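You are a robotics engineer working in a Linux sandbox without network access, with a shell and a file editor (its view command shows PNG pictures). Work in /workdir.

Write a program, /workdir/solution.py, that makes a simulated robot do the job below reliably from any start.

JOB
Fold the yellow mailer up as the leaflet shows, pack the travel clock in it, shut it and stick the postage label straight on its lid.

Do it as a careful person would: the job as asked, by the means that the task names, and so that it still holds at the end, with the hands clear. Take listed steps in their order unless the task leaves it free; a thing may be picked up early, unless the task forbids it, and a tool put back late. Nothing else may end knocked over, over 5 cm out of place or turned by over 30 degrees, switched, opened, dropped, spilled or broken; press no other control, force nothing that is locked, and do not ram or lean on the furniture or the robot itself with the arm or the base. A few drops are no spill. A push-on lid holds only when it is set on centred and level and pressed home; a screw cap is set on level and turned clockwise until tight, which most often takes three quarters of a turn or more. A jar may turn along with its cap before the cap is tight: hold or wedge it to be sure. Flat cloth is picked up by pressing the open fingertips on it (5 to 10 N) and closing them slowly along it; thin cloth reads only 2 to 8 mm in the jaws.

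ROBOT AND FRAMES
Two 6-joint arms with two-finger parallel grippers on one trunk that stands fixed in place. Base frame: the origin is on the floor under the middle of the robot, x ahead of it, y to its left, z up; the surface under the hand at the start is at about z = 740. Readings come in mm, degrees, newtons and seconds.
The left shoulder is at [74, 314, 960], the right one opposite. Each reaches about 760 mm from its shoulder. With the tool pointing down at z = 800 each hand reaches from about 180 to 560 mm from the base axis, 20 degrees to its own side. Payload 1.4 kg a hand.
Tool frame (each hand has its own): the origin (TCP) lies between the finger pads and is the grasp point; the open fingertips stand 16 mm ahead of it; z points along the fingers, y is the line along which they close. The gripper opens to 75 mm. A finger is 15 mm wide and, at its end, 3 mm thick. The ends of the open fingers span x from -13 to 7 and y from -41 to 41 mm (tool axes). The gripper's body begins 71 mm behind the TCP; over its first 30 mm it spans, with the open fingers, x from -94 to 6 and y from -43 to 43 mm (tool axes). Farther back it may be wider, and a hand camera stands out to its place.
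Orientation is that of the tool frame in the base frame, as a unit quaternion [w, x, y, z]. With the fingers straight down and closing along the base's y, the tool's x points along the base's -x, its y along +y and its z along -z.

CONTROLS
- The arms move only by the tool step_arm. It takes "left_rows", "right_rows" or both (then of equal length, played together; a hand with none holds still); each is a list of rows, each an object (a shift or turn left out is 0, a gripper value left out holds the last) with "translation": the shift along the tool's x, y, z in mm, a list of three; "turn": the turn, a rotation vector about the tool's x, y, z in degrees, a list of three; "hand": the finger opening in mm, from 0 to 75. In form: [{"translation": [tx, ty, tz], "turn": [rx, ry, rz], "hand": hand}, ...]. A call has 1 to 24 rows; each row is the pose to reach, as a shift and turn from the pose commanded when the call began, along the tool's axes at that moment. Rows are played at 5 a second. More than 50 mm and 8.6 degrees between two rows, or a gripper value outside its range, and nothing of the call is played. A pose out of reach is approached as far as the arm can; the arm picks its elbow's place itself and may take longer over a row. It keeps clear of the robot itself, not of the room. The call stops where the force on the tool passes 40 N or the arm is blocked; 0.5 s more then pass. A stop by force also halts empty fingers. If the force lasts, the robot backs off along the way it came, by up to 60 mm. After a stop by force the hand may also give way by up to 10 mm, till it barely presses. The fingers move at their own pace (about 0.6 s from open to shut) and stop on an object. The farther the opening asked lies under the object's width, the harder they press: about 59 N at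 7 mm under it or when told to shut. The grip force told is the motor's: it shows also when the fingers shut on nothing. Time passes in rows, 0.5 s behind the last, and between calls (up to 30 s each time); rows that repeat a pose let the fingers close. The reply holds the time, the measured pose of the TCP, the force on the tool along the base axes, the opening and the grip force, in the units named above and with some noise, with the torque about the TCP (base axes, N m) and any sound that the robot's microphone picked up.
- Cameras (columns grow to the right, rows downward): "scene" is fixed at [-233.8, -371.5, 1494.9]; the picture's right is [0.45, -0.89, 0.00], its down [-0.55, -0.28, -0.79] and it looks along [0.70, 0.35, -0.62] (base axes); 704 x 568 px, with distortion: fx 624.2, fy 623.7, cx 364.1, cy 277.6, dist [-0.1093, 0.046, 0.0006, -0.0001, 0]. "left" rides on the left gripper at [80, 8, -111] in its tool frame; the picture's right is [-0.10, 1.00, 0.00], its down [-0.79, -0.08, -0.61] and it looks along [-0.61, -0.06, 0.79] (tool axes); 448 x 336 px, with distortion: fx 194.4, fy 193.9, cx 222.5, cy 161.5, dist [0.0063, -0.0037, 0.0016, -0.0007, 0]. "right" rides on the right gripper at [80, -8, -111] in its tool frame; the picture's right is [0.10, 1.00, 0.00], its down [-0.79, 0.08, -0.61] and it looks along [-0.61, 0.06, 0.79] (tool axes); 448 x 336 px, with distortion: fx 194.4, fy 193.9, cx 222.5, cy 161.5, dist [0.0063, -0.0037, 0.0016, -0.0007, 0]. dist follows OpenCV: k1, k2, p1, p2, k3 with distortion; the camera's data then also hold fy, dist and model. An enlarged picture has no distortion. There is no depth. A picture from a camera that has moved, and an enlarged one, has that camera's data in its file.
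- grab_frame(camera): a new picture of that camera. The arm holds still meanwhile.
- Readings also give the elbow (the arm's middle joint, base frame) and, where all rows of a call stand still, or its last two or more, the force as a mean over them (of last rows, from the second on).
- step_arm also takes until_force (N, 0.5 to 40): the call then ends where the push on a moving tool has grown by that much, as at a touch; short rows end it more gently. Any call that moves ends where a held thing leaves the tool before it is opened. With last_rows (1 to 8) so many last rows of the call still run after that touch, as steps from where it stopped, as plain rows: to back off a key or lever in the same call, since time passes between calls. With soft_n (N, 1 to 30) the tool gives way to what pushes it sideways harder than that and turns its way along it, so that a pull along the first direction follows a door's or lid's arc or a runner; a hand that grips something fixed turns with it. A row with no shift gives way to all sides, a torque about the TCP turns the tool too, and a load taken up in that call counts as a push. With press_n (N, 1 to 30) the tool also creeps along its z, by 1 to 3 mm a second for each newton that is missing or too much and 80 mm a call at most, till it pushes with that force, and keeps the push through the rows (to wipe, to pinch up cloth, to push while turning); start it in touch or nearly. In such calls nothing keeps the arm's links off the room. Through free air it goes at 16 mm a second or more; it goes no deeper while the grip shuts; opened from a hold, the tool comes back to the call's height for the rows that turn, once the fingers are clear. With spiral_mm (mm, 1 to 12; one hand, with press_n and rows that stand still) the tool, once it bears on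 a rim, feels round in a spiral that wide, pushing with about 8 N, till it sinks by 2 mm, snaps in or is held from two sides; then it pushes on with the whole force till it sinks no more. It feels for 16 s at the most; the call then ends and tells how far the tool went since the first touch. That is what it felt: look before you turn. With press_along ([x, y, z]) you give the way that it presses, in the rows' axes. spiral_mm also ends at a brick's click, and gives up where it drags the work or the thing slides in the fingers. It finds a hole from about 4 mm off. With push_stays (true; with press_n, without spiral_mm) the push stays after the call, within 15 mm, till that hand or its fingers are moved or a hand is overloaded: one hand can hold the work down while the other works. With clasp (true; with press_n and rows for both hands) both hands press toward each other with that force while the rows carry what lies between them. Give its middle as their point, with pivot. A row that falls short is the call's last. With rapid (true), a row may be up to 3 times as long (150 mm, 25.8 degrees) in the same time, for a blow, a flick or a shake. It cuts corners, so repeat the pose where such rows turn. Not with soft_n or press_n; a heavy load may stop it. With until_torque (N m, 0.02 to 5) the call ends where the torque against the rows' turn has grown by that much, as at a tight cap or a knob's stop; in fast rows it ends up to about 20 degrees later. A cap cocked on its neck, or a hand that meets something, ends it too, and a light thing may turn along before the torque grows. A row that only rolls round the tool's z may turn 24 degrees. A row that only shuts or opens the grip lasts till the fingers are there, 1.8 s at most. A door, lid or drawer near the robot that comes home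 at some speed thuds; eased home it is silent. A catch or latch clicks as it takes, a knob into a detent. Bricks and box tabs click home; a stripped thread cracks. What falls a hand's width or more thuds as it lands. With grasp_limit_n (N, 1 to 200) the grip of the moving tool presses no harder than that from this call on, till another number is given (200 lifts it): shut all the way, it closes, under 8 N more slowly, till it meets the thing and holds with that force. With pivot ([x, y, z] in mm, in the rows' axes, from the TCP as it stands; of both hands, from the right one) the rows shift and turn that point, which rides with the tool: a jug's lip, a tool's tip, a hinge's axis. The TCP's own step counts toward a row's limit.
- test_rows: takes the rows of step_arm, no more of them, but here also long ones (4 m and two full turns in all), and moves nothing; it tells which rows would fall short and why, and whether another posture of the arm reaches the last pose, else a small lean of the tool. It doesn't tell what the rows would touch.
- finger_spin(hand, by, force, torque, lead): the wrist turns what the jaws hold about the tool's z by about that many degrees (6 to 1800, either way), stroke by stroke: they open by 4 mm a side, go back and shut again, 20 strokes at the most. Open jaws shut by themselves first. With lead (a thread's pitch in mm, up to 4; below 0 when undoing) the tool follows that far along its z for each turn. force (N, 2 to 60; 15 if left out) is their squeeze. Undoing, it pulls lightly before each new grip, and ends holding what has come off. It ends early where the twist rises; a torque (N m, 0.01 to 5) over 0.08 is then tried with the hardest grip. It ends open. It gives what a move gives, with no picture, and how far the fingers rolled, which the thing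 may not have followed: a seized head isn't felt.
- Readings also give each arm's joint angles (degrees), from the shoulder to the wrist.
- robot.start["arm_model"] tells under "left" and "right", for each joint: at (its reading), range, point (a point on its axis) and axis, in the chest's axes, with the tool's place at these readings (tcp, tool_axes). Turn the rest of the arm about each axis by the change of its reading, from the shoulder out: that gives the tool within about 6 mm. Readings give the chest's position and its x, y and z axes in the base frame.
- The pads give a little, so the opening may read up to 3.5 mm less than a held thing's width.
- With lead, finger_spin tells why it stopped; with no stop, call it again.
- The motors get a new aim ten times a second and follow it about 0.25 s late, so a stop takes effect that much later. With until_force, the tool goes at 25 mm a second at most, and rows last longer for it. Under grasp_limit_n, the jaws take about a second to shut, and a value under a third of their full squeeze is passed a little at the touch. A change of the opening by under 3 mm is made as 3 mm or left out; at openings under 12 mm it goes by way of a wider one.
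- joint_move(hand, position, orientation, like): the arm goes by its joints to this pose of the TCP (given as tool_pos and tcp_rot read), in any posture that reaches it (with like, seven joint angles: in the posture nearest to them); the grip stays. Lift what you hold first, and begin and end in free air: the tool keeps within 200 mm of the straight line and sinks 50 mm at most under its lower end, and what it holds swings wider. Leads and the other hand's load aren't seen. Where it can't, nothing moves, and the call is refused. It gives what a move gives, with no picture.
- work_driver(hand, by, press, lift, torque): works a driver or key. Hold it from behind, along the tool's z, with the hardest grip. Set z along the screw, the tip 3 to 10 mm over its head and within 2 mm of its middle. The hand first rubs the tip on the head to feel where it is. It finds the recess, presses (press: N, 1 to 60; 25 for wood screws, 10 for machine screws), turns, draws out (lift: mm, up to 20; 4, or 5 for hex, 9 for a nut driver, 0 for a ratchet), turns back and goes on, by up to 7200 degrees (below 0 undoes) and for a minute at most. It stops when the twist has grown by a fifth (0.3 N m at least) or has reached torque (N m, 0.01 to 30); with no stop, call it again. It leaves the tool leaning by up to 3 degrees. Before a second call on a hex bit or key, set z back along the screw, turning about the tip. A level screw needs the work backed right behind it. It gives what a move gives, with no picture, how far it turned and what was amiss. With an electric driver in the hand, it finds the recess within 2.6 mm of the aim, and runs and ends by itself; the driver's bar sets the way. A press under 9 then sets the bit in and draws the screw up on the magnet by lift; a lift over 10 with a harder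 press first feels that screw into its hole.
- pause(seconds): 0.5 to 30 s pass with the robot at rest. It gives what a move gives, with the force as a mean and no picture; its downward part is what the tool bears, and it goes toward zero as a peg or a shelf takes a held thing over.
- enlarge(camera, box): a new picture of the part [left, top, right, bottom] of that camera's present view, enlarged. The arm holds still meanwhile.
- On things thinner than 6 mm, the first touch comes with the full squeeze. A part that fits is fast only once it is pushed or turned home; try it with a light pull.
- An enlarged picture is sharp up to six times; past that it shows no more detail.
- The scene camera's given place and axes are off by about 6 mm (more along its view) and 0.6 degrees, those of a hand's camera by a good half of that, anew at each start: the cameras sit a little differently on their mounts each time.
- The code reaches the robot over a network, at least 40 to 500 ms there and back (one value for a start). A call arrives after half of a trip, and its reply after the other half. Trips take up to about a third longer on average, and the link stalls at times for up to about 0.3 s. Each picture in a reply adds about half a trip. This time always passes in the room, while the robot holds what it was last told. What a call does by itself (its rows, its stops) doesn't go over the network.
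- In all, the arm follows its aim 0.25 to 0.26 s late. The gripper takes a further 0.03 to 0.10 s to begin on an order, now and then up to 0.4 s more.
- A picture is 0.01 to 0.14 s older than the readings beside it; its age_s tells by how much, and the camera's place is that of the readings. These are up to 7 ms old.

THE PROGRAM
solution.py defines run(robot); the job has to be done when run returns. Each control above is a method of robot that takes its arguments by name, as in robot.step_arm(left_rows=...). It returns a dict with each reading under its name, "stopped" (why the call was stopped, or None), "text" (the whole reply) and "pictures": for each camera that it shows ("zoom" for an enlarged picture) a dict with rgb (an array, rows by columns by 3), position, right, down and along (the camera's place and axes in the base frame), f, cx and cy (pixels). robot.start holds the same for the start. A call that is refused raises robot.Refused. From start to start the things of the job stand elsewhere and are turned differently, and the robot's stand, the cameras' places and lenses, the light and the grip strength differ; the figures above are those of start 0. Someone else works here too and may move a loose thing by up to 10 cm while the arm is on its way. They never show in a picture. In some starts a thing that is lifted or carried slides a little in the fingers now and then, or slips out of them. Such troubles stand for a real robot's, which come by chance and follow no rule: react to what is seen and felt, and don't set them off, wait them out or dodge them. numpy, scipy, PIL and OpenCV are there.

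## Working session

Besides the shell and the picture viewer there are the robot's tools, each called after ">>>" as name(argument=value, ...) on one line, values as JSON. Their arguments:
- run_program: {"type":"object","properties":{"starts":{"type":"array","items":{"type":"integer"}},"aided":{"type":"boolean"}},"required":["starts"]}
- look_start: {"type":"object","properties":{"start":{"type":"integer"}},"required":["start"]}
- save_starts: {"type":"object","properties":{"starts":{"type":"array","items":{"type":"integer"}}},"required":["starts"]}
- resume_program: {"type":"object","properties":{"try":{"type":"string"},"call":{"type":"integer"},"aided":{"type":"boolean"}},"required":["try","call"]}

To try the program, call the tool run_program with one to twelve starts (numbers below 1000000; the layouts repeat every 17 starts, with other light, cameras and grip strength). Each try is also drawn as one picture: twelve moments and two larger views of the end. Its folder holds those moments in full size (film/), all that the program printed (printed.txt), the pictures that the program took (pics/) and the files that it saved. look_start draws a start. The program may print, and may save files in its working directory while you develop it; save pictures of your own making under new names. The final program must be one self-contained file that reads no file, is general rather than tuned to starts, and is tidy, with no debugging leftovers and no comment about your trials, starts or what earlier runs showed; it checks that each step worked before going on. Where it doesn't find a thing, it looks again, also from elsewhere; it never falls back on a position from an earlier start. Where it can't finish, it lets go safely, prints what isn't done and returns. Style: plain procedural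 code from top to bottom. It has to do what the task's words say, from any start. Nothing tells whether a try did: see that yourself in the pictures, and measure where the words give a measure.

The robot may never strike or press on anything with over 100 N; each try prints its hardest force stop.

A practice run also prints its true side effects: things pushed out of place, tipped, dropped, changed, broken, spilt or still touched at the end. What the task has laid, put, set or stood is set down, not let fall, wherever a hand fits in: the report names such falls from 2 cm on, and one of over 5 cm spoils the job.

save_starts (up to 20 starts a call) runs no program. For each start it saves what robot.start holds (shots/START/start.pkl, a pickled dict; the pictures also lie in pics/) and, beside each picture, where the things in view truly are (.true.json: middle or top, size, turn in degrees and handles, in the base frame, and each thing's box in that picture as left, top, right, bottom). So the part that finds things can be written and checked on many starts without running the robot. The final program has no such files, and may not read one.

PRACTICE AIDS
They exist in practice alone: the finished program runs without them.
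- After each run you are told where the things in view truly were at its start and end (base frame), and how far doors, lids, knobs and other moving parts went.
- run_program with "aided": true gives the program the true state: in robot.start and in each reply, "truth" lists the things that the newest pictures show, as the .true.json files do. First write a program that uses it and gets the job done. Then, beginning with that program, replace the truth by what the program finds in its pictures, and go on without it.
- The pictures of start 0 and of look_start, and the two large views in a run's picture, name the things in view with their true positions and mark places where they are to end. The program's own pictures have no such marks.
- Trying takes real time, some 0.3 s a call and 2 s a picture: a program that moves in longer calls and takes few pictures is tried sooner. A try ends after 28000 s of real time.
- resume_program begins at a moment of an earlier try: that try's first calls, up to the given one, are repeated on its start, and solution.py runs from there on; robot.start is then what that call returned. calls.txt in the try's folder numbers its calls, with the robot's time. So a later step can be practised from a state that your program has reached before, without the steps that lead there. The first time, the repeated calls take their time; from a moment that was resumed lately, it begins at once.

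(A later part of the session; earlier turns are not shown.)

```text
truly, at the start (base frame, mm): yellow mailer middle [394.0, 2.0, 741.0], turned -104.0 degrees; travel clock middle [454.0, 381.0, 752.0], turned -168.0 degrees; yellow mailer inside top [398.0, 1.0, 743.0], turned -104.0 degrees; postage label middle [493.0, -245.0, 815.0], turned -107.0 degrees; yellow mailer right front ear middle [296.0, -84.0, 741.0], turned to -0.0 degrees (shut 90.0, open 0.0); yellow mailer left front ear middle [348.0, 124.0, 741.0], turned to -0.0 degrees (shut 90.0, open 0.0); yellow mailer right outer wall middle [367.0, -107.0, 741.0], turned to -0.0 degrees (shut 90.0, open 0.0); yellow mailer right wall top middle [360.0, -134.0, 741.0], turned to 0.0 degrees (shut 90.0, open 0.0); yellow mailer right inner wall middle [353.0, -159.0, 741.0], turned to 0.0 degrees (shut 90.0, open 0.0); yellow mailer front wall middle [321.0, 20.0, 741.0], turned to 0.0 degrees (shut 90.0, open 0.0); yellow mailer left outer wall middle [422.0, 111.0, 741.0], turned to -0.0 degrees (shut 90.0, open 0.0); yellow mailer left wall top middle [428.0, 138.0, 741.0], turned to -0.0 degrees (shut 90.0, open 0.0); yellow mailer left inner wall middle [435.0, 163.0, 741.0], turned to 0.0 degrees (shut 90.0, open 0.0); yellow mailer right back ear middle [440.0, -120.0, 741.0], turned to 0.0 degrees (shut 90.0, open 0.0); yellow mailer left back ear middle [492.0, 88.0, 741.0], turned to 0.0 degrees (shut 90.0, open 0.0); yellow mailer back wall middle [467.0, -17.0, 741.0], turned to -0.0 degrees (shut 90.0, open 0.0)
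truly, at the end (base frame, mm): yellow mailer middle [401.0, 71.0, 741.0], turned -88.0 degrees; yellow mailer inside top [405.0, 71.0, 743.0], turned -88.0 degrees; postage label middle [403.0, 47.0, 789.0], turned -88.0 degrees; yellow mailer left wall top middle [399.0, 156.0, 789.0], turned to 91.7 degrees (shut 90.0, open 0.0); letter box door of flat 8 middle [292.0, -496.0, 1007.0], turned to 0.0 degrees (shut 0.0, open 88.0); yellow mailer left outer wall middle [399.0, 159.0, 766.0], turned to 89.4 degrees (shut 90.0, open 0.0); letter flap of flat 8 middle [292.0, -496.0, 1040.0], turned to -0.0 degrees (shut 0.0, open 80.0); yellow mailer left lid wing middle [399.0, 148.0, 770.0], turned to 88.6 degrees (shut 90.0, open 0.0); yellow mailer left inner wall middle [399.0, 152.0, 766.0], turned to 87.4 degrees (shut 90.0, open 0.0); yellow mailer right wall top middle [404.0, -14.0, 789.0], turned to 92.2 degrees (shut 90.0, open 0.0); yellow mailer right outer wall middle [404.0, -18.0, 766.0], turned to 89.4 degrees (shut 90.0, open 0.0); label feeder middle [532.0, -257.0, 777.0], turned -107.0 degrees; yellow mailer right lid wing middle [404.0, -6.0, 770.0], turned to 88.6 degrees (shut 90.0, open 0.0); yellow mailer right inner wall middle [404.0, -10.0, 766.0], turned to 87.0 degrees (shut 90.0, open 0.0); letter box door of flat 6 middle [292.0, -496.0, 1132.0], turned to 0.0 degrees (shut 0.0, open 88.0); yellow mailer right back ear middle [433.0, -13.0, 764.0], turned to 89.4 degrees (shut 90.0, open 0.0)
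truly, parts that move: yellow mailer right front ear turns from 90 (shut) to 0 (open) degrees: -0 at the start, -1.4 to 138.2 on the way, 89.4 at the end; yellow mailer left front ear turns from 90 (shut) to 0 (open) degrees: -0 at the start, -1.4 to 143.1 on the way, 89.4 at the end; yellow mailer right outer wall turns from 90 (shut) to 0 (open) degrees: -0 at the start, -0 to 90.5 on the way, 89.4 at the end; yellow mailer right wall top turns from 90 (shut) to 0 (open) degrees: 0 at the start, 0 to 94.4 on the way, 92.2 at the end; yellow mailer right inner wall turns from 90 (shut) to 0 (open) degrees: 0 at the start, 0 to 108.8 on the way, 87 at the end; yellow mailer front wall turns from 90 (shut) to 0 (open) degrees: 0 at the start, 0 to 135 on the way, 89.3 at the end; yellow mailer left outer wall turns from 90 (shut) to 0 (open) degrees: -0 at the start, -0 to 92.6 on the way, 89.4 at the end; yellow mailer left wall top turns from 90 (shut) to 0 (open) degrees: -0 at the start, -0.1 to 92.2 on the way, 91.7 at the end
The mailer is folded, packed, shut and labelled.

start 420: the program ran to its end; ended at 1027 s after 504 calls; force stops 0; side effects: none; picture: runs/105_start420/film.png
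truly, at the start (base frame, mm): yellow mailer middle [368.0, -20.0, 741.0], turned -113.0 degrees; travel clock middle [423.0, 353.0, 752.0], turned 50.0 degrees; yellow mailer inside top [371.0, -22.0, 743.0], turned -113.0 degrees; postage label middle [492.0, -296.0, 815.0], turned -70.0 degrees; letter box door of flat 8 middle [292.0, -596.0, 1007.0], turned to 0.0 degrees (shut 0.0, open 88.0); letter flap of flat 8 middle [292.0, -596.0, 1040.0], turned to -0.0 degrees (shut 0.0, open 80.0); letter box door of flat 6 middle [292.0, -596.0, 1132.0], turned to 0.0 degrees (shut 0.0, open 88.0); yellow mailer left front ear middle [341.0, 107.0, 741.0], turned to -0.0 degrees (shut 90.0, open 0.0); letter flap of flat 6 middle [292.0, -596.0, 1165.0], turned to -0.0 degrees (shut 0.0, open 80.0); yellow mailer left outer wall middle [412.0, 84.0, 741.0], turned to -0.0 degrees (shut 90.0, open 0.0); yellow mailer left wall top middle [422.0, 109.0, 741.0], turned to -0.0 degrees (shut 90.0, open 0.0); letter box lock of flat 7 middle [462.0, -610.0, 990.0], turned to 0.0 degrees (shut 0.0, open 90.0); yellow mailer front wall middle [299.0, 9.0, 741.0], turned to 0.0 degrees (shut 90.0, open 0.0); yellow mailer left inner wall middle [433.0, 133.0, 741.0], turned to 0.0 degrees (shut 90.0, open 0.0); letter box lock of flat 5 middle [462.0, -610.0, 1115.0], turned to 0.0 degrees (shut 0.0, open 90.0); yellow mailer left back ear middle [478.0, 50.0, 741.0], turned to 0.0 degrees (shut 90.0, open 0.0)
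truly, at the end (base frame, mm): yellow mailer middle [386.0, 53.0, 741.0], turned -91.0 degrees; yellow mailer inside top [390.0, 53.0, 743.0], turned -91.0 degrees; postage label middle [385.0, 32.0, 789.0], turned -91.0 degrees; yellow mailer left wall top middle [387.0, 138.0, 789.0], turned to 93.5 degrees (shut 90.0, open 0.0); yellow mailer right wall top middle [385.0, -32.0, 789.0], turned to 94.3 degrees (shut 90.0, open 0.0); yellow mailer left outer wall middle [387.0, 141.0, 766.0], turned to 89.4 degrees (shut 90.0, open 0.0); yellow mailer left lid wing middle [387.0, 130.0, 770.0], turned to 88.6 degrees (shut 90.0, open 0.0); yellow mailer left inner wall middle [387.0, 134.0, 766.0], turned to 85.6 degrees (shut 90.0, open 0.0); yellow mailer right outer wall middle [385.0, -36.0, 766.0], turned to 89.4 degrees (shut 90.0, open 0.0); yellow mailer right lid wing middle [385.0, -25.0, 770.0], turned to 88.6 degrees (shut 90.0, open 0.0); yellow mailer right inner wall middle [385.0, -29.0, 766.0], turned to 84.8 degrees (shut 90.0, open 0.0); yellow mailer right back ear middle [414.0, -33.0, 764.0], turned to 89.4 degrees (shut 90.0, open 0.0); label feeder middle [530.0, -282.0, 777.0], turned -70.0 degrees; yellow mailer lid middle [386.0, 53.0, 787.0], turned to 91.5 degrees (shut 90.0, open 0.0); yellow mailer front wall middle [334.0, 53.0, 765.0], turned to 89.3 degrees (shut 90.0, open 0.0); yellow mailer tuck flap middle [337.0, 53.0, 764.0], turned to 88.0 degrees (shut 90.0, open 0.0)
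truly, parts that move: letter box door of flat 8 turns from 0 (shut) to 88 (open) degrees: 0 at the start, 0 to 0 on the way, 0 at the end; letter flap of flat 8 turns from 0 (shut) to 80 (open) degrees: -0 at the start, -0 to -0 on the way, -0 at the end; letter box door of flat 6 turns from 0 (shut) to 88 (open) degrees: 0 at the start, 0 to 0 on the way, 0 at the end; yellow mailer left front ear turns from 90 (shut) to 0 (open) degrees: -0 at the start, -1.4 to 144.2 on the way, 89.4 at the end; letter flap of flat 6 turns from 0 (shut) to 80 (open) degrees: -0 at the start, -0 to -0 on the way, -0 at the end; yellow mailer left outer wall turns from 90 (shut) to 0 (open) degrees: -0 at the start, -0.1 to 93 on the way, 89.4 at the end; yellow mailer left wall top turns from 90 (shut) to 0 (open) degrees: -0 at the start, -0.1 to 95 on the way, 93.5 at the end; letter box lock of flat 7 turns from 0 (shut) to 90 (open) degrees: 0 at the start, 0 to 0 on the way, 0 at the end
The mailer is folded, packed, shut and labelled.

start 422: the program ran to its end; ended at 1070 s after 510 calls; force stops 0; side effects: none; picture: runs/105_start422/film.png
truly, at the start (base frame, mm): yellow mailer middle [427.0, 30.0, 741.0], turned -95.0 degrees; travel clock middle [407.0, 409.0, 752.0], turned -33.0 degrees; yellow mailer inside top [430.0, 30.0, 743.0], turned -95.0 degrees; postage label middle [517.0, -199.0, 815.0], turned -66.0 degrees; yellow mailer right front ear middle [343.0, -70.0, 741.0], turned to -0.0 degrees (shut 90.0, open 0.0); yellow mailer left front ear middle [362.0, 144.0, 741.0], turned to -0.0 degrees (shut 90.0, open 0.0); yellow mailer left inner wall middle [441.0, 196.0, 741.0], turned to 0.0 degrees (shut 90.0, open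 0.0); yellow mailer left wall top middle [439.0, 170.0, 741.0], turned to -0.0 degrees (shut 90.0, open 0.0); yellow mailer left outer wall middle [437.0, 143.0, 741.0], turned to -0.0 degrees (shut 90.0, open 0.0); yellow mailer front wall middle [352.0, 37.0, 741.0], turned to 0.0 degrees (shut 90.0, open 0.0); yellow mailer right outer wall middle [416.0, -82.0, 741.0], turned to -0.0 degrees (shut 90.0, open 0.0); yellow mailer right wall top middle [414.0, -109.0, 741.0], turned to 0.0 degrees (shut 90.0, open 0.0); yellow mailer right inner wall middle [412.0, -135.0, 741.0], turned to 0.0 degrees (shut 90.0, open 0.0); yellow mailer left back ear middle [510.0, 130.0, 741.0], turned to 0.0 degrees (shut 90.0, open 0.0); yellow mailer right back ear middle [491.0, -83.0, 741.0], turned to 0.0 degrees (shut 90.0, open 0.0); yellow mailer back wall middle [502.0, 24.0, 741.0], turned to -0.0 degrees (shut 90.0, open 0.0)
truly, at the end (base frame, mm): yellow mailer middle [384.0, 76.0, 741.0], turned -85.0 degrees; yellow mailer inside top [388.0, 76.0, 743.0], turned -85.0 degrees; postage label middle [385.0, 56.0, 789.0], turned -86.0 degrees; yellow mailer left wall top middle [376.0, 160.0, 790.0], turned to 90.4 degrees (shut 90.0, open 0.0); yellow mailer left outer wall middle [376.0, 164.0, 766.0], turned to 89.4 degrees (shut 90.0, open 0.0); letter box door of flat 8 middle [292.0, -496.0, 1007.0], turned to 0.0 degrees (shut 0.0, open 88.0); yellow mailer left lid wing middle [377.0, 153.0, 770.0], turned to 88.6 degrees (shut 90.0, open 0.0); yellow mailer left inner wall middle [377.0, 157.0, 766.0], turned to 88.8 degrees (shut 90.0, open 0.0); letter flap of flat 8 middle [292.0, -496.0, 1040.0], turned to -0.0 degrees (shut 0.0, open 80.0); yellow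 mailer right wall top middle [392.0, -9.0, 789.0], turned to 93.5 degrees (shut 90.0, open 0.0); letter box door of flat 6 middle [292.0, -496.0, 1132.0], turned to 0.0 degrees (shut 0.0, open 88.0); yellow mailer right outer wall middle [392.0, -13.0, 766.0], turned to 89.4 degrees (shut 90.0, open 0.0); yellow mailer right lid wing middle [392.0, -1.0, 770.0], turned to 88.6 degrees (shut 90.0, open 0.0); yellow mailer right inner wall middle [392.0, -5.0, 766.0], turned to 85.6 degrees (shut 90.0, open 0.0); yellow mailer lid middle [385.0, 76.0, 787.0], turned to 91.5 degrees (shut 90.0, open 0.0); label feeder middle [554.0, -183.0, 777.0], turned -66.0 degrees
truly, parts that move: yellow mailer right front ear turns from 90 (shut) to 0 (open) degrees: -0 at the start, -1.2 to 142.3 on the way, 89.4 at the end; yellow mailer left front ear turns from 90 (shut) to 0 (open) degrees: -0 at the start, -1.2 to 147.1 on the way, 89.4 at the end; yellow mailer left inner wall turns from 90 (shut) to 0 (open) degrees: 0 at the start, 0 to 121.2 on the way, 88.8 at the end; yellow mailer left wall top turns from 90 (shut) to 0 (open) degrees: -0 at the start, -0 to 93.8 on the way, 90.4 at the end; yellow mailer left outer wall turns from 90 (shut) to 0 (open) degrees: -0 at the start, -0 to 92.5 on the way, 89.4 at the end; yellow mailer front wall turns from 90 (shut) to 0 (open) degrees: 0 at the start, 0 to 134.8 on the way, 89.3 at the end; yellow mailer right outer wall turns from 90 (shut) to 0 (open) degrees: -0 at the start, -0.1 to 90.6 on the way, 89.4 at the end; yellow mailer right wall top turns from 90 (shut) to 0 (open) degrees: 0 at the start, 0 to 94.6 on the way, 93.5 at the end
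The mailer is folded, packed, shut and labelled.

start 415: the program ran to its end; ended at 1085 s after 509 calls; force stops 0; side effects: none; picture: runs/105_start415/film.png
truly, at the start (base frame, mm): yellow mailer middle [334.0, 7.0, 741.0], turned 6.0 degrees; travel clock middle [397.0, 360.0, 752.0], turned 127.0 degrees; yellow mailer inside top [334.0, 11.0, 743.0], turned 6.0 degrees; postage label middle [414.0, -267.0, 815.0], turned -68.0 degrees; yellow mailer lid middle [319.0, 156.0, 741.0], turned to -0.0 degrees (shut 90.0, open 0.0); yellow mailer back wall middle [327.0, 82.0, 741.0], turned to -0.0 degrees (shut 90.0, open 0.0); yellow mailer left lid wing middle [225.0, 147.0, 741.0], turned to 0.0 degrees (shut 90.0, open 0.0); yellow mailer tuck flap middle [312.0, 226.0, 741.0], turned to 0.0 degrees (shut 90.0, open 0.0); yellow mailer left back ear middle [220.0, 70.0, 741.0], turned to 0.0 degrees (shut 90.0, open 0.0); yellow mailer right lid wing middle [413.0, 166.0, 741.0], turned to 0.0 degrees (shut 90.0, open 0.0); yellow mailer left front ear middle [235.0, -78.0, 741.0], turned to -0.0 degrees (shut 90.0, open 0.0); yellow mailer right back ear middle [433.0, 92.0, 741.0], turned to 0.0 degrees (shut 90.0, open 0.0); yellow mailer left outer wall middle [222.0, -4.0, 741.0], turned to -0.0 degrees (shut 90.0, open 0.0); yellow mailer front wall middle [342.0, -68.0, 741.0], turned to 0.0 degrees (shut 90.0, open 0.0); yellow mailer left wall top middle [195.0, -7.0, 741.0], turned to -0.0 degrees (shut 90.0, open 0.0); yellow mailer left inner wall middle [169.0, -10.0, 741.0], turned to -0.0 degrees (shut 90.0, open 0.0)
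truly, at the end (base frame, mm): yellow mailer middle [383.0, 81.0, 741.0], turned -89.0 degrees; yellow mailer inside top [387.0, 81.0, 743.0], turned -89.0 degrees; postage label middle [386.0, 63.0, 789.0], turned -88.0 degrees; label feeder middle [452.0, -252.0, 777.0], turned -68.0 degrees; yellow mailer left wall top middle [381.0, 166.0, 789.0], turned to 92.6 degrees (shut 90.0, open 0.0); yellow mailer left outer wall middle [381.0, 170.0, 766.0], turned to 89.4 degrees (shut 90.0, open 0.0); yellow mailer left lid wing middle [382.0, 159.0, 770.0], turned to 88.6 degrees (shut 90.0, open 0.0); yellow mailer left inner wall middle [381.0, 163.0, 766.0], turned to 86.6 degrees (shut 90.0, open 0.0); yellow mailer right wall top middle [385.0, -4.0, 789.0], turned to 94.8 degrees (shut 90.0, open 0.0); yellow mailer right outer wall middle [385.0, -7.0, 766.0], turned to 89.4 degrees (shut 90.0, open 0.0); yellow mailer lid middle [384.0, 81.0, 787.0], turned to 91.4 degrees (shut 90.0, open 0.0); yellow mailer right lid wing middle [385.0, 4.0, 770.0], turned to 88.6 degrees (shut 90.0, open 0.0); yellow mailer right inner wall middle [385.0, 0.0, 766.0], turned to 84.3 degrees (shut 90.0, open 0.0); yellow mailer front wall middle [332.0, 80.0, 765.0], turned to 89.3 degrees (shut 90.0, open 0.0); yellow mailer tuck flap middle [335.0, 80.0, 764.0], turned to 88.0 degrees (shut 90.0, open 0.0); letter box door of flat 8 middle [242.0, -546.0, 1007.0], turned to 0.0 degrees (shut 0.0, open 88.0)
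truly, parts that move: yellow mailer lid turns from 90 (shut) to 0 (open) degrees: -0 at the start, -5 to 91.5 on the way, 91.4 at the end; yellow mailer back wall turns from 90 (shut) to 0 (open) degrees: -0 at the start, -0 to 91.6 on the way, 91.2 at the end; yellow mailer left lid wing turns from 90 (shut) to 0 (open) degrees: 0 at the start, -20.6 to 141.6 on the way, 88.6 at the end; yellow mailer tuck flap turns from 90 (shut) to 0 (open) degrees: 0 at the start, -0.9 to 131.2 on the way, 88 at the end; yellow mailer left back ear turns from 90 (shut) to 0 (open) degrees: 0 at the start, -6.8 to 135 on the way, 89.4 at the end; yellow mailer right lid wing turns from 90 (shut) to 0 (open) degrees: 0 at the start, -1.6 to 144.3 on the way, 88.6 at the end; yellow mailer left front ear turns from 90 (shut) to 0 (open) degrees: -0 at the start, -2 to 142.8 on the way, 89.4 at the end; yellow mailer right back ear turns from 90 (shut) to 0 (open) degrees: 0 at the start, -6.8 to 138.5 on the way, 89.4 at the end
The mailer is folded, packed, shut and labelled.
```

View /workdir/runs/105_start412/film.png

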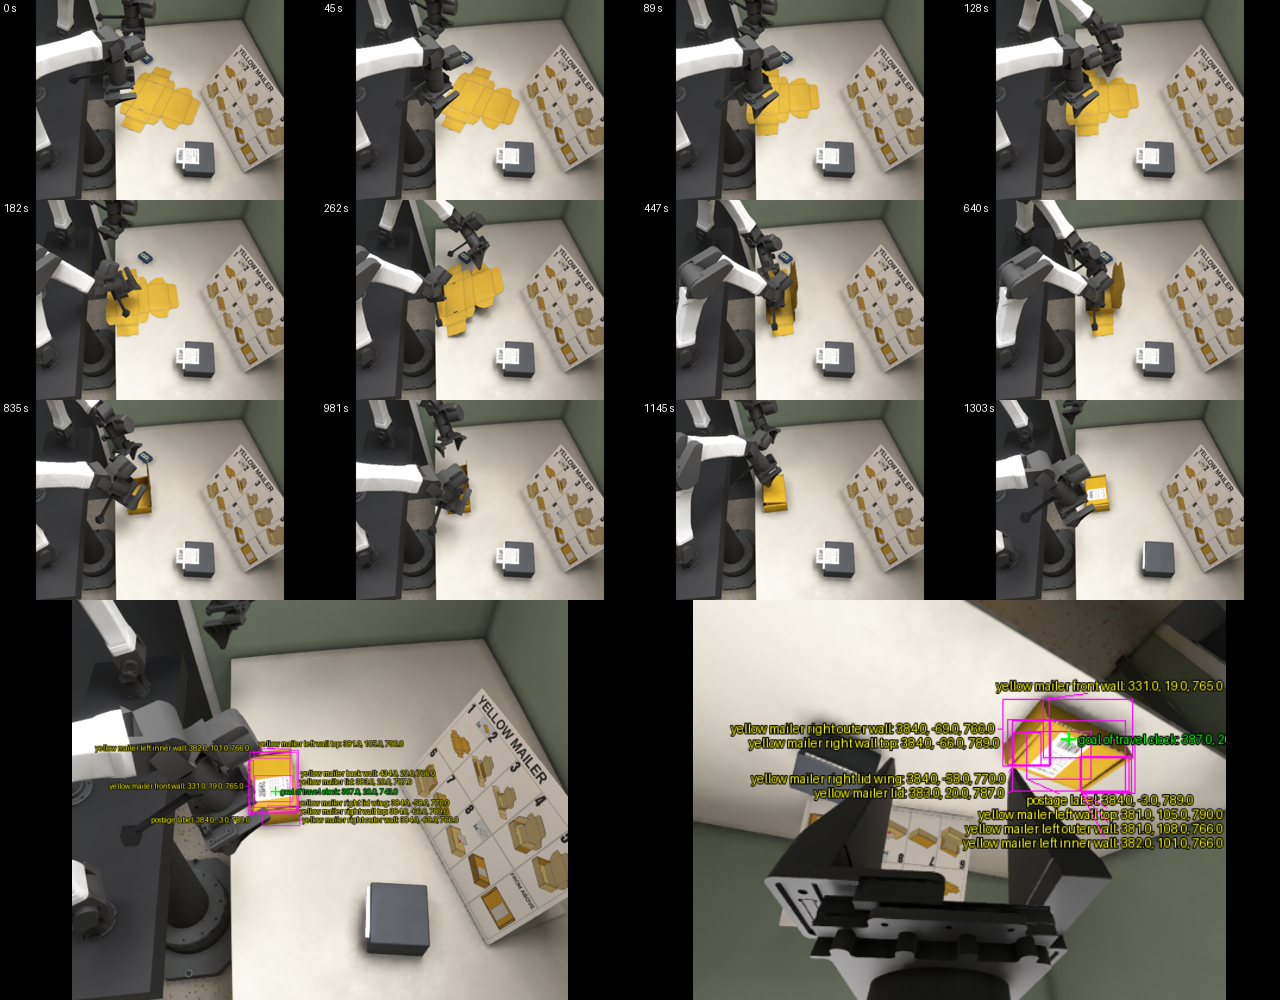

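```bash
cd /workdir; ls runs/105_start412 runs/105_start412/film; ls runs/105_start412/pics | grep png | wc -l; ls runs/105_start412/pics | grep png | tr '\n' ' ' | cut -c1-1500; cat dev/pm.py; for s in 421 423 424 413 414 418 412 409 416 420 422 415; do echo $s $(cat runs/105_start$s/printed.txt); done
```

```text
runs/105_start412:
calls.txt
film
film.png
pics
printed.txt
solution.py

runs/105_start412/film:
00_0s.png
01_45s.png
02_89s.png
03_128s.png
04_182s.png
05_262s.png
06_447s.png
07_640s.png
08_835s.png
09_981s.png
10_1145s.png
11_1303s.png
125
000_left.png 000_right.png 000_scene.png 002_left.png 003_right.png 004_right.png 007_left.png 008_zoom.png 010_left.png 011_zoom.png 014_left.png 016_left.png 019_right.png 020_left.png 022_right.png 023_zoom.png 026_right.png 027_zoom.png 029_right.png 032_right.png 034_left.png 037_left.png 038_right.png 040_right.png 043_right.png 045_right.png 048_left.png 050_left.png 051_right.png 057_left.png 058_right.png 064_left.png 065_right.png 071_left.png 072_right.png 074_left.png 075_right.png 076_right.png 079_left.png 080_zoom.png 083_left.png 084_zoom.png 086_left.png 089_left.png 091_left.png 093_left.png 096_left.png 098_left.png 100_left.png 103_left.png 105_left.png 108_right.png 109_left.png 111_right.png 112_zoom.png 114_right.png 116_zoom.png 118_right.png 120_right.png 123_right.png 125_right.png 127_right.png 130_right.png 132_right.png 134_right.png 137_right.png 139_left.png 142_right.png 144_right.png 146_right.png 149_left.png 163_left.png 164_right.png 188_left.png 189_right.png 202_left.png 203_right.png 218_left.png 219_right.png 227_left.png 228_right.png 258_left.png 259_right.png 283_left.png 284_right.png 298_left.png 299_right.png 348_left.png 349_right.png 356_left.png 357_right.png 372_left.png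 373_right.png 397_left.png 398_right.png 401_left.png 403_left.png 405_left.png 419_left.png 420_right.png 434_left.png 435_right.png 449_left.png 450_right.png 474_left.png 475_right.png 503_left.png 504_right.png 511_left.png 512_right.png 534_left.png 535_r
import sys,cv2,numpy as np,glob
d=sys.argv[1]; cols=int(sys.argv[2]); w=int(sys.argv[3])
ims=[]
for n in sys.argv[4:]:
    f=glob.glob('/workdir/runs/%s/pics/%03d_*.png'%(d,int(n)))[0]
    im=cv2.imread(f)[::-1,::-1].copy()
    im=cv2.resize(im,(w,w*3//4),interpolation=cv2.INTER_CUBIC)
    cv2.putText(im,f.split('/')[-1][:-4],(3,14),0,.5,(0,0,255),1)
    ims.append(im)
while len(ims)%cols: ims.append(ims[0]*0)
cv2.imwrite('/workdir/pics/m.png',np.vstack([np.hstack(ims[i:i+cols]) for i in range(0,len(ims),cols)]))
421 The mailer is folded, packed, shut and labelled.
423 The mailer is folded, packed, shut and labelled.
424 The mailer is folded, packed, shut and labelled.
413 The mailer is folded, packed, shut and labelled.
414 The mailer is folded, packed, shut and labelled.
418 The mailer is folded, packed, shut and labelled.
412 The mailer is folded, packed, shut and labelled.
409 The mailer is folded, packed, shut and labelled.
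416 The mailer is folded, packed, shut and labelled.
420 The mailer is folded, packed, shut and labelled.
422 The mailer is folded, packed, shut and labelled.
415 The mailer is folded, packed, shut and labelled.
```

```bash
cd /workdir && cat > dev/endm.py <<'E'
import sys,cv2,numpy as np,glob,os
run=sys.argv[1]
A=[];B=[]
for d in sorted(glob.glob('runs/%s_start*'%run)):
    fs=sorted(glob.glob(d+'/pics/*.png'))
    names=[os.path.basename(f)[:-4].split('_') for f in fs]
    # last lone left picture (clock look) after call 330
    idx=[i for i in range(len(fs)-1) if names[i][1]=='left' and names[i+1][1]=='left' and int(names[i][0])>300]
    i=idx[-1]
    print(d,[ '_'.join(n) for n in names[i:]])
    row=[]
    for f in (fs[i+1],fs[-1]):
        im=cv2.imread(f)[::-1,::-1].copy()
        im=cv2.resize(im,(320,240),interpolation=cv2.INTER_AREA)
        cv2.putText(im,d[-3:]+' '+os.path.basename(f)[:-4],(3,14),0,.5,(0,0,255),1)
        row.append(im)
    A.append(row[0]);B.append(row[1])
for L,n in((A,'a'),(B,'b')):
    while len(L)%4: L.append(L[0]*0)
    cv2.imwrite('pics/end_%s.png'%n,np.vstack([np.hstack(L[i:i+4]) for i in range(0,len(L),4)]))
E
python3 dev/endm.py 105 | cut -c1-260 | head -4
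```

```text
runs/105_start409 ['533_left', '550_left', '551_right']
runs/105_start412 ['580_left', '597_left', '598_right']
runs/105_start413 ['548_left', '565_left', '566_right']
runs/105_start414 ['538_left', '555_left', '556_right']
```

View /workdir/pics/end_a.png

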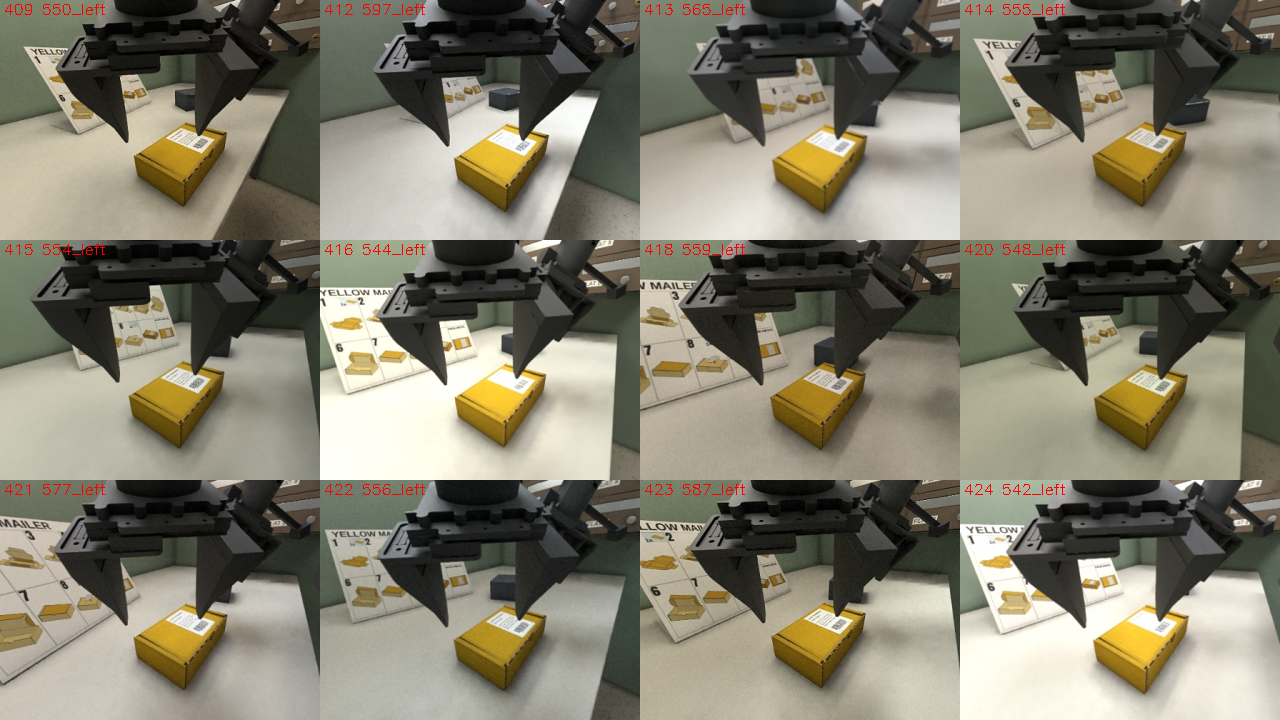

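View /workdir/pics/end_b.png

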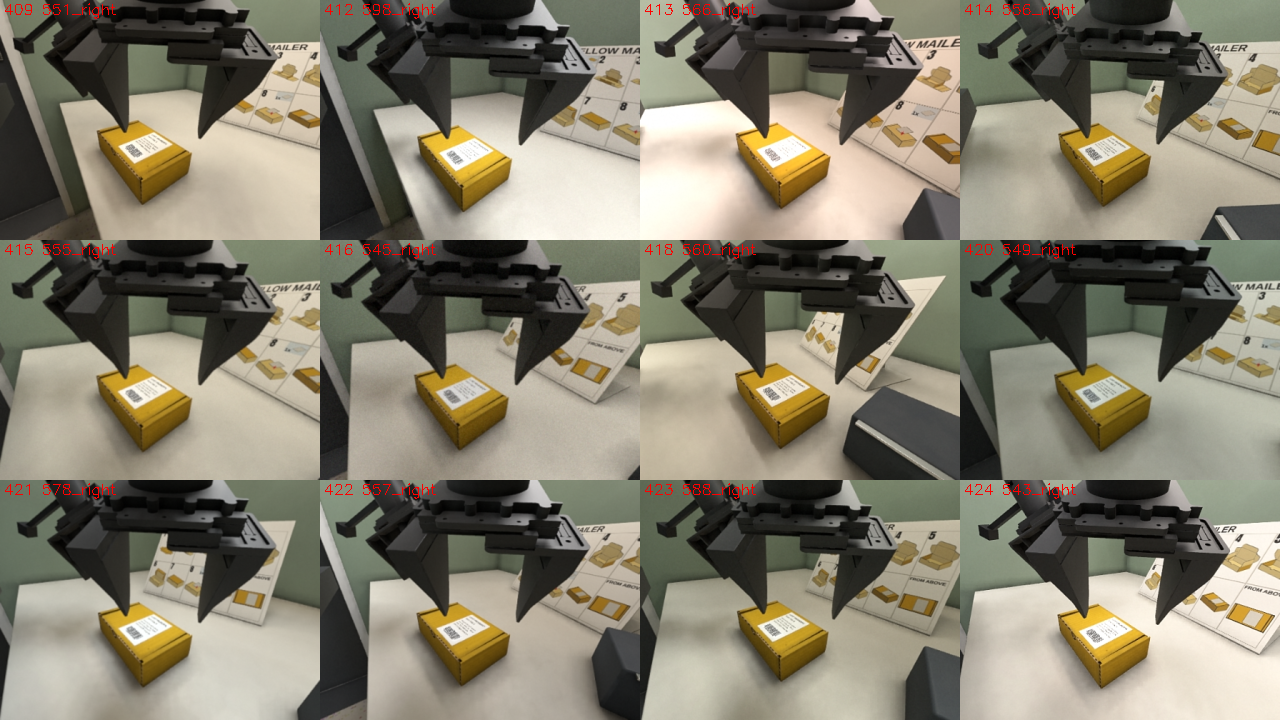

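```bash
cd /workdir && cat > dev/endm.py <<'E'
import sys,cv2,numpy as np,glob,os
run=sys.argv[1]
A=[];B=[]
for d in sorted(glob.glob('runs/%s_start*'%run)):
    fs=sorted(glob.glob(d+'/pics/*.png'))
    names=[os.path.basename(f)[:-4].split('_') for f in fs]
    idx=[i for i in range(len(fs)-3) if all(names[i+k][1]=='left' for k in range(3)) and int(names[i][0])>250]
    i=idx[-1]+2
    print(d,[ '_'.join(n) for n in names[i-3:i+6]])
    row=[]
    for f in (fs[i],fs[-1]):
        im=cv2.imread(f)[::-1,::-1].copy()
        im=cv2.resize(im[84:,112:] if f==fs[i] else im,(320,240),interpolation=cv2.INTER_AREA)
        cv2.putText(im,d[-3:]+' '+os.path.basename(f)[:-4],(3,14),0,.5,(0,0,255),1)
        row.append(im)
    A.append(row[0]);B.append(row[1])
for L,n in ((A,'a'),(B,'b')):
    while len(L)%4: L.append(L[0]*0)
    cv2.imwrite('pics/end_%s.png'%n,np.vstack([np.hstack(L[i:i+4]) for i in range(0,len(L),4)]))
E
python3 dev/endm.py 105 | cut -c1-200 | head -3
```

```text
runs/105_start409 ['395_left', '397_left', '399_left', '414_left', '415_right', '429_left', '430_right', '444_left', '445_right']
runs/105_start412 ['401_left', '403_left', '405_left', '419_left', '420_right', '434_left', '435_right', '449_left', '450_right']
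runs/105_start413 ['410_left', '412_left', '414_left', '429_left', '430_right', '444_left', '445_right', '459_left', '460_right']
```

View /workdir/pics/end_a.png

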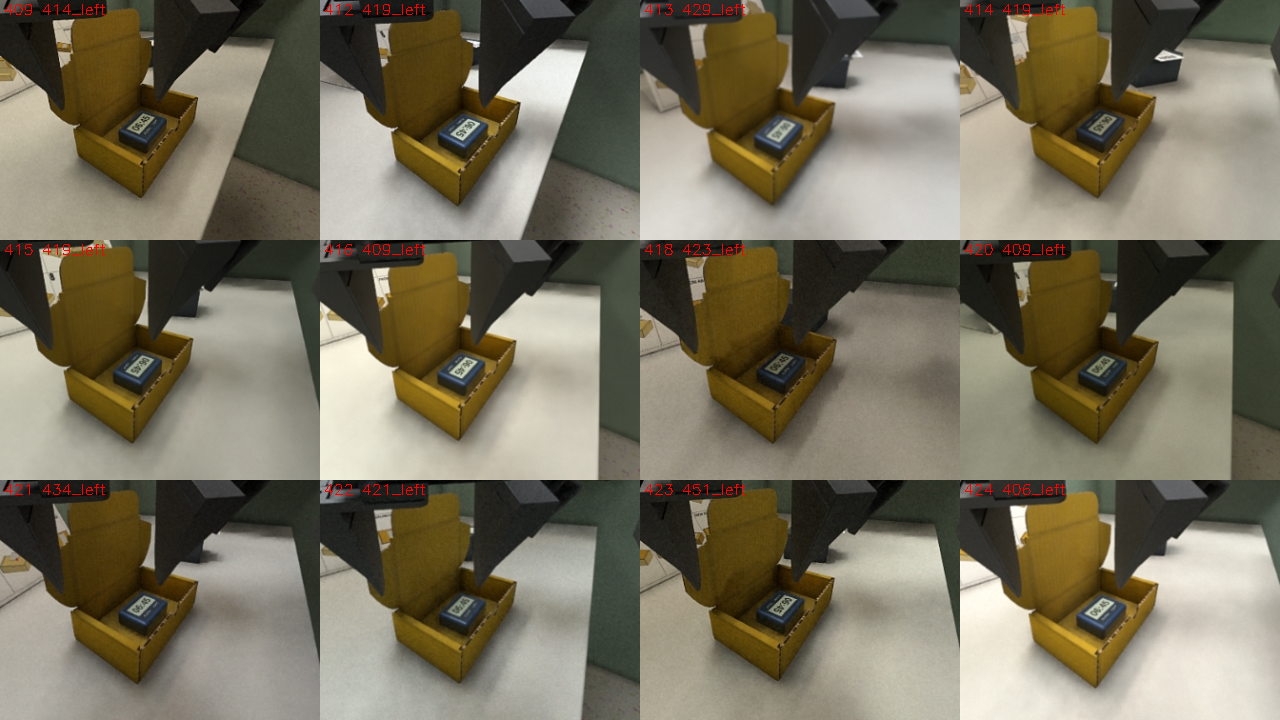

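```bash
cd /workdir && grep -nE "truth|open\(|imwrite|pickle|np\.load|np\.save|debug|trial|TODO|import |print\(|time\.sleep" solution.py; echo ---; python3 - <<'E'
import ast
t=ast.parse(open('solution.py').read())
for n in t.body:
    if isinstance(n,ast.FunctionDef):
        d=ast.get_docstring(n)
        if d: print(n.name+':',d.replace('\n',' '))
E
grep -nE "\s#\s" solution.py; python3 -m pyflakes solution.py 2>&1 | head
```

```text
6:import re
8:import cv2
9:import numpy as np
10:from scipy.ndimage import map_coordinates
11:from scipy.optimize import least_squares
12:from scipy.spatial.transform import Rotation
1927:        print('The mailer is folded, packed, shut and labelled.')
1929:        print('Stopped: %s. Not done: %s.' % (trouble, ', '.join(name for _, name in steps)))
---
rotvec: Rotation vector in degrees.
twist: Pose from a shift (mm) and a rotation vector (degrees).
axes: Tool orientation from its z axis and the rough direction of its x or y axis.
tip_at: Tool pose that puts a point of the tool at p.
chain: Tool pose, joint points and joint axes of the nominal arm.
weight_torque: Rough torque of the arm's own weight on each joint.
solve: Joint readings at which the tool truly stands at the goal, and how far it falls short.
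reading: The arm's joint angles, their loads, and what the read pose has beyond these rounded angles.
tool: Where the tool truly is, by the readings and the calibration.
settle: Go on from where the tool is.
command: The joint angles to command so that the soft arm comes to rest at the goal, its fingertips pushing with that force.
learn_lag: With the arm at rest in free air, update its joints' friction and sag.
cut_rows: Cut the way through the commanded poses into rows, each with the number of targets that it has reached.
send: Play rows of commanded poses in one call. Gives the number of targets reached.
anchor: In free air, command a tool's pose outright if a row that fell short has left it uncertain.
play: Play paths (side: list of (true pose, opening, push)) together.
move: Move either or both tools through a pose or a list of poses, at most mm a row and at least rows a leg.  A pose in a list may be a tuple (pose, push) or (pose, push, opening). Pushes are in the mailer's axes.
head_for: Go through free air to a place to look from; falling short of it does no harm.
hand_axes: Fingers down, leaning toward a heading (degrees inward from straight ahead), the camera behind them.  A tilt turns the pad of the outer finger upward.
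hand_parts: The hand's shape in the tool frame, as the corners of convex parts.
wrist_points: Where the wrist would be with the tool at T; None if that is out of reach or the hand would meet the trunk.
pixels: Pixels of points given in the camera's frame.
rays: Directions through pixels, in the camera's frame.
on_level: Where the rays through pixels meet the level z.
eye: Where the hand's camera truly is.
look: A new picture of a hand's camera, or of a part of its view, with the camera's calibrated pose.
make_panels: name: (parent, point on the crease, axis that folds it up, outline), all on the flat blank.
panel_poses: For each panel, the pose that takes it from the flat blank to its place at these crease angles.
edge_points: Points along an outline, each with its outward normal.
search_blank: Rough pose of the flat blank: the best overlap of its shape with the yellow in the pictures.
strongest: Place and height of each profile's peak.
fit_blank: Fit the flat blank's rim in one picture. Gives its pose in the camera's frame and that pose's weights.
finger_corners: The corners of the two fingertips that stand out in the hand camera's picture.
sight_fingertips: Rays from the hand's camera to its two fingertips, or None against a dark background.
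fit_calibration: Fit both arms' errors, their cameras' mounts and the blank's place to all sightings.
tour: Look at the flat blank from several postures of one arm. Gives the pictures and sightings of the fingertips.
sight_blank: The arm's readings for a picture, the blank's pose before its camera and the weights of that pose; or None.
calibrate: Calibrate both arms on the flat blank. The resting hand watches that the blank stays where it is meanwhile.
panel_map: The number of the panel at each square millimetre of the flat blank.
panel_edges: Points on all panels' outlines: place, outward normal, panel, and the crease that they lie on or -1.
hand_mask: Where the two hands are in a picture.
placed_edges: The edge points on the given faces (+1: the inside) and their outward normals, in the mailer's frame.
shape_mask: Where the mailer should be in a picture.
shown_edges: The edge points that a picture should show: numbers, faces, pixels, outward directions, and which are on the outline.
edge_steps: Along each normal, where the yellow ends (on the outline) or its shade changes (within it), and how clearly.
match: How well a shape of the mailer covers the yellow in a picture and lies on its edges.
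scan_crease: Set a crease to the angle that fits the pictures best.
refine: Fit the mailer's place and its creases, the loose ones above all, to the pictures. Gives the share of the outline found.
relocate: Search a wide area for the mailer in its known shape.
stray_share: The share of the mailer's yellow that lies outside its fitted shape.
survey: Bring the mailer's place and its creases up to date, and tell how well they fit the pictures (1 at best).  ranges tells which creases may have moved and how far; the shapes are tried in turn until one fits.
on_panel: The frame of a panel at a point of it, in the base frame.
own: A point or direction in the mailer's frame, given with x toward the hand's own side.
pad: A point on the outer finger's pad (the inner finger's with a negative gap); by default its foremost corner.
at: Tool pose that puts a point of the tool at a place on the mailer (x toward the hand's own side).
shifted: A pose shifted along the mailer's axes.
hold_down: Press the mailer on the table with both fingertips, coming down that much before the place.
catch_edge: Get a fingertip under a flat panel: press the pad on its edge and rock the finger on the table.  firm is the extra force for a stiff panel. An edge that has slipped off before is pressed harder.
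turn_up: Get a finger behind a panel's free edge, turn the panel up about its crease and let it spring back.
reach_axes: An orientation, as upright as may be, in which the shut fingertips reach all these places with room to spare.
touch_spots: For each hand a spot on the flat blank, far from the other hand's, with its way to the goal and the hand's orientation.
slide_blank: Drag the flat blank to a place with two fingertips. It follows them by about 70 %, so go in strokes.
slide_box: Slide the mailer to a place: by its front wall while the lid is open, else between both hands.
break_creases: Lift the blank by its left wing against the held front wall, then against the held floor.
twist_wing: Take a wing of the upright lid by its faces and turn it to an angle, then back to where it will rest.
watch: Tool pose from which the hand's camera sees a place past the fingertips.
hold_box: Make room with the other hand, then press on the floor between the walls, or on the front wall once that is fast.
fold_ear: Sweep an ear far past its right angle with a fingertip, low down so that its wall stays put.
rolling: The hand with its inner fingertip on the inner wall, at these angles of the outer wall and of the roll.
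roll_side_wall: Stand the side wall up with the inner finger and roll it over the ears.
stand_wall: Take the front or back wall by its ear and turn it upright.
seat_tab: Rock the pinch inward and back: the inner fingertip rubs the inner wall down until its tab sits in the slot.
lock_side_wall: Roll a side wall over the ears and seat its tab; the other hand stands the front and back walls up if they are still loose.
on_lid: A tool pose that was laid out for an upright lid, carried to the lid as it stands or to another angle of it.
on_wing: A point of the upright lid's wing, bent by a, that far from its crease.
on_tuck: A point of the upright lid's tuck flap, bent by a, that far from its crease and from its middle plane.
fold_wing: While the other hand holds the upright lid, turn a wing forward in the grip, then fold it far under between the fingers.
lag: How far the fingertips fall short of their aim along a direction in the mailer's axes.
bend_tuck: While the left hand holds the lid by its wing, turn the tuck flap forward in the grip and push it on with the upper finger.
forked: The open fingers over the lid's edge, the near one on the tuck flap, pushing toward the lid's crease and round it.
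fork_tuck: Slip the open fingers over the lid's edge, which folds the tuck flap under.
back_box: Set the left fingers on the table behind the mailer, so that it cannot slide away.
lower_lid: Carry the lid down in the fork until its flap is behind the front wall, then push it home with the far finger.
press_roll: Press the top of a rolled side wall level, which sets its inner wall right down on the floor.
spot_clock: The clock's pose in a picture, from the outline of its blue case; None if it is not in full view.
fit_label: Fit the edges of the flat label, which is bright in blue against the feeder and the mailer alike.  spread tells how far it may lie from the pose L along and about each of its axes. Gives None if it is not there.
spot_label: The pose of the label on its dark feeder in a picture, its y axis pointing away from its free end; or None.
seek: Look for a thing on a hand's own side of the table, from one place after another.
find_label: Find the label from afar, then take its pose from close by.
clock_grip: A tool pose that takes the clock across its width, and how much it leans along its length.
set_clock_down: Carry the clock along these ways and let it go at the end of the last. Tells whether it got there.  If the arm is held up, it takes the clock back the way it came.
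pack_clock: Carry the clock low over the table, then lower it into the mailer with the wrist tilted away from the lid.  It goes over the wall high enough to clear it even if it has slid down in the fingers.
label_grip: Tool pose with the fingers over and under the label's near end.
label_goal: The label's place on the lid, its near end raised by an angle.
label_posture: How the fingers may stand to the label on the feeder: their skew and their pitch, as flat as may be.
take_label: Peel the label off the feeder and hold it over the lid. Gives its pose there, or None if it is not in the fingers.
lay_label: Set the label's far edge on the lid, roll it down, and press it on all over.
inspect: Look at the mailer with both hands, from other places too if it is not made out.
keep_in_place: Bring the mailer back to the working place if it has wandered off; the later steps allow more slack.
attempt: Do a step; where an arm is held up, let go and give None.
perform: Do a step on the mailer and look at what came of it; ranges tells which creases may have moved and how far.
achieve: Repeat a step until the pictures show these creases folded at least so far.
table_edge: How far ahead the table begins, in front of the working place.
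choose_place: Choose where both hands reach all round the mailer, clear of the label feeder. A clock in the way is set aside.
lay_out: Calibrate the arms roughly, slide the blank near the working place, and calibrate them finely there.
turn_ears_in: Fold a side's ears until they rest so far in that the rising side wall does not wedge under them.
let_go: Take the load off both hands, open them and bring them up and away.
python3.13: No module named pyflakes
```

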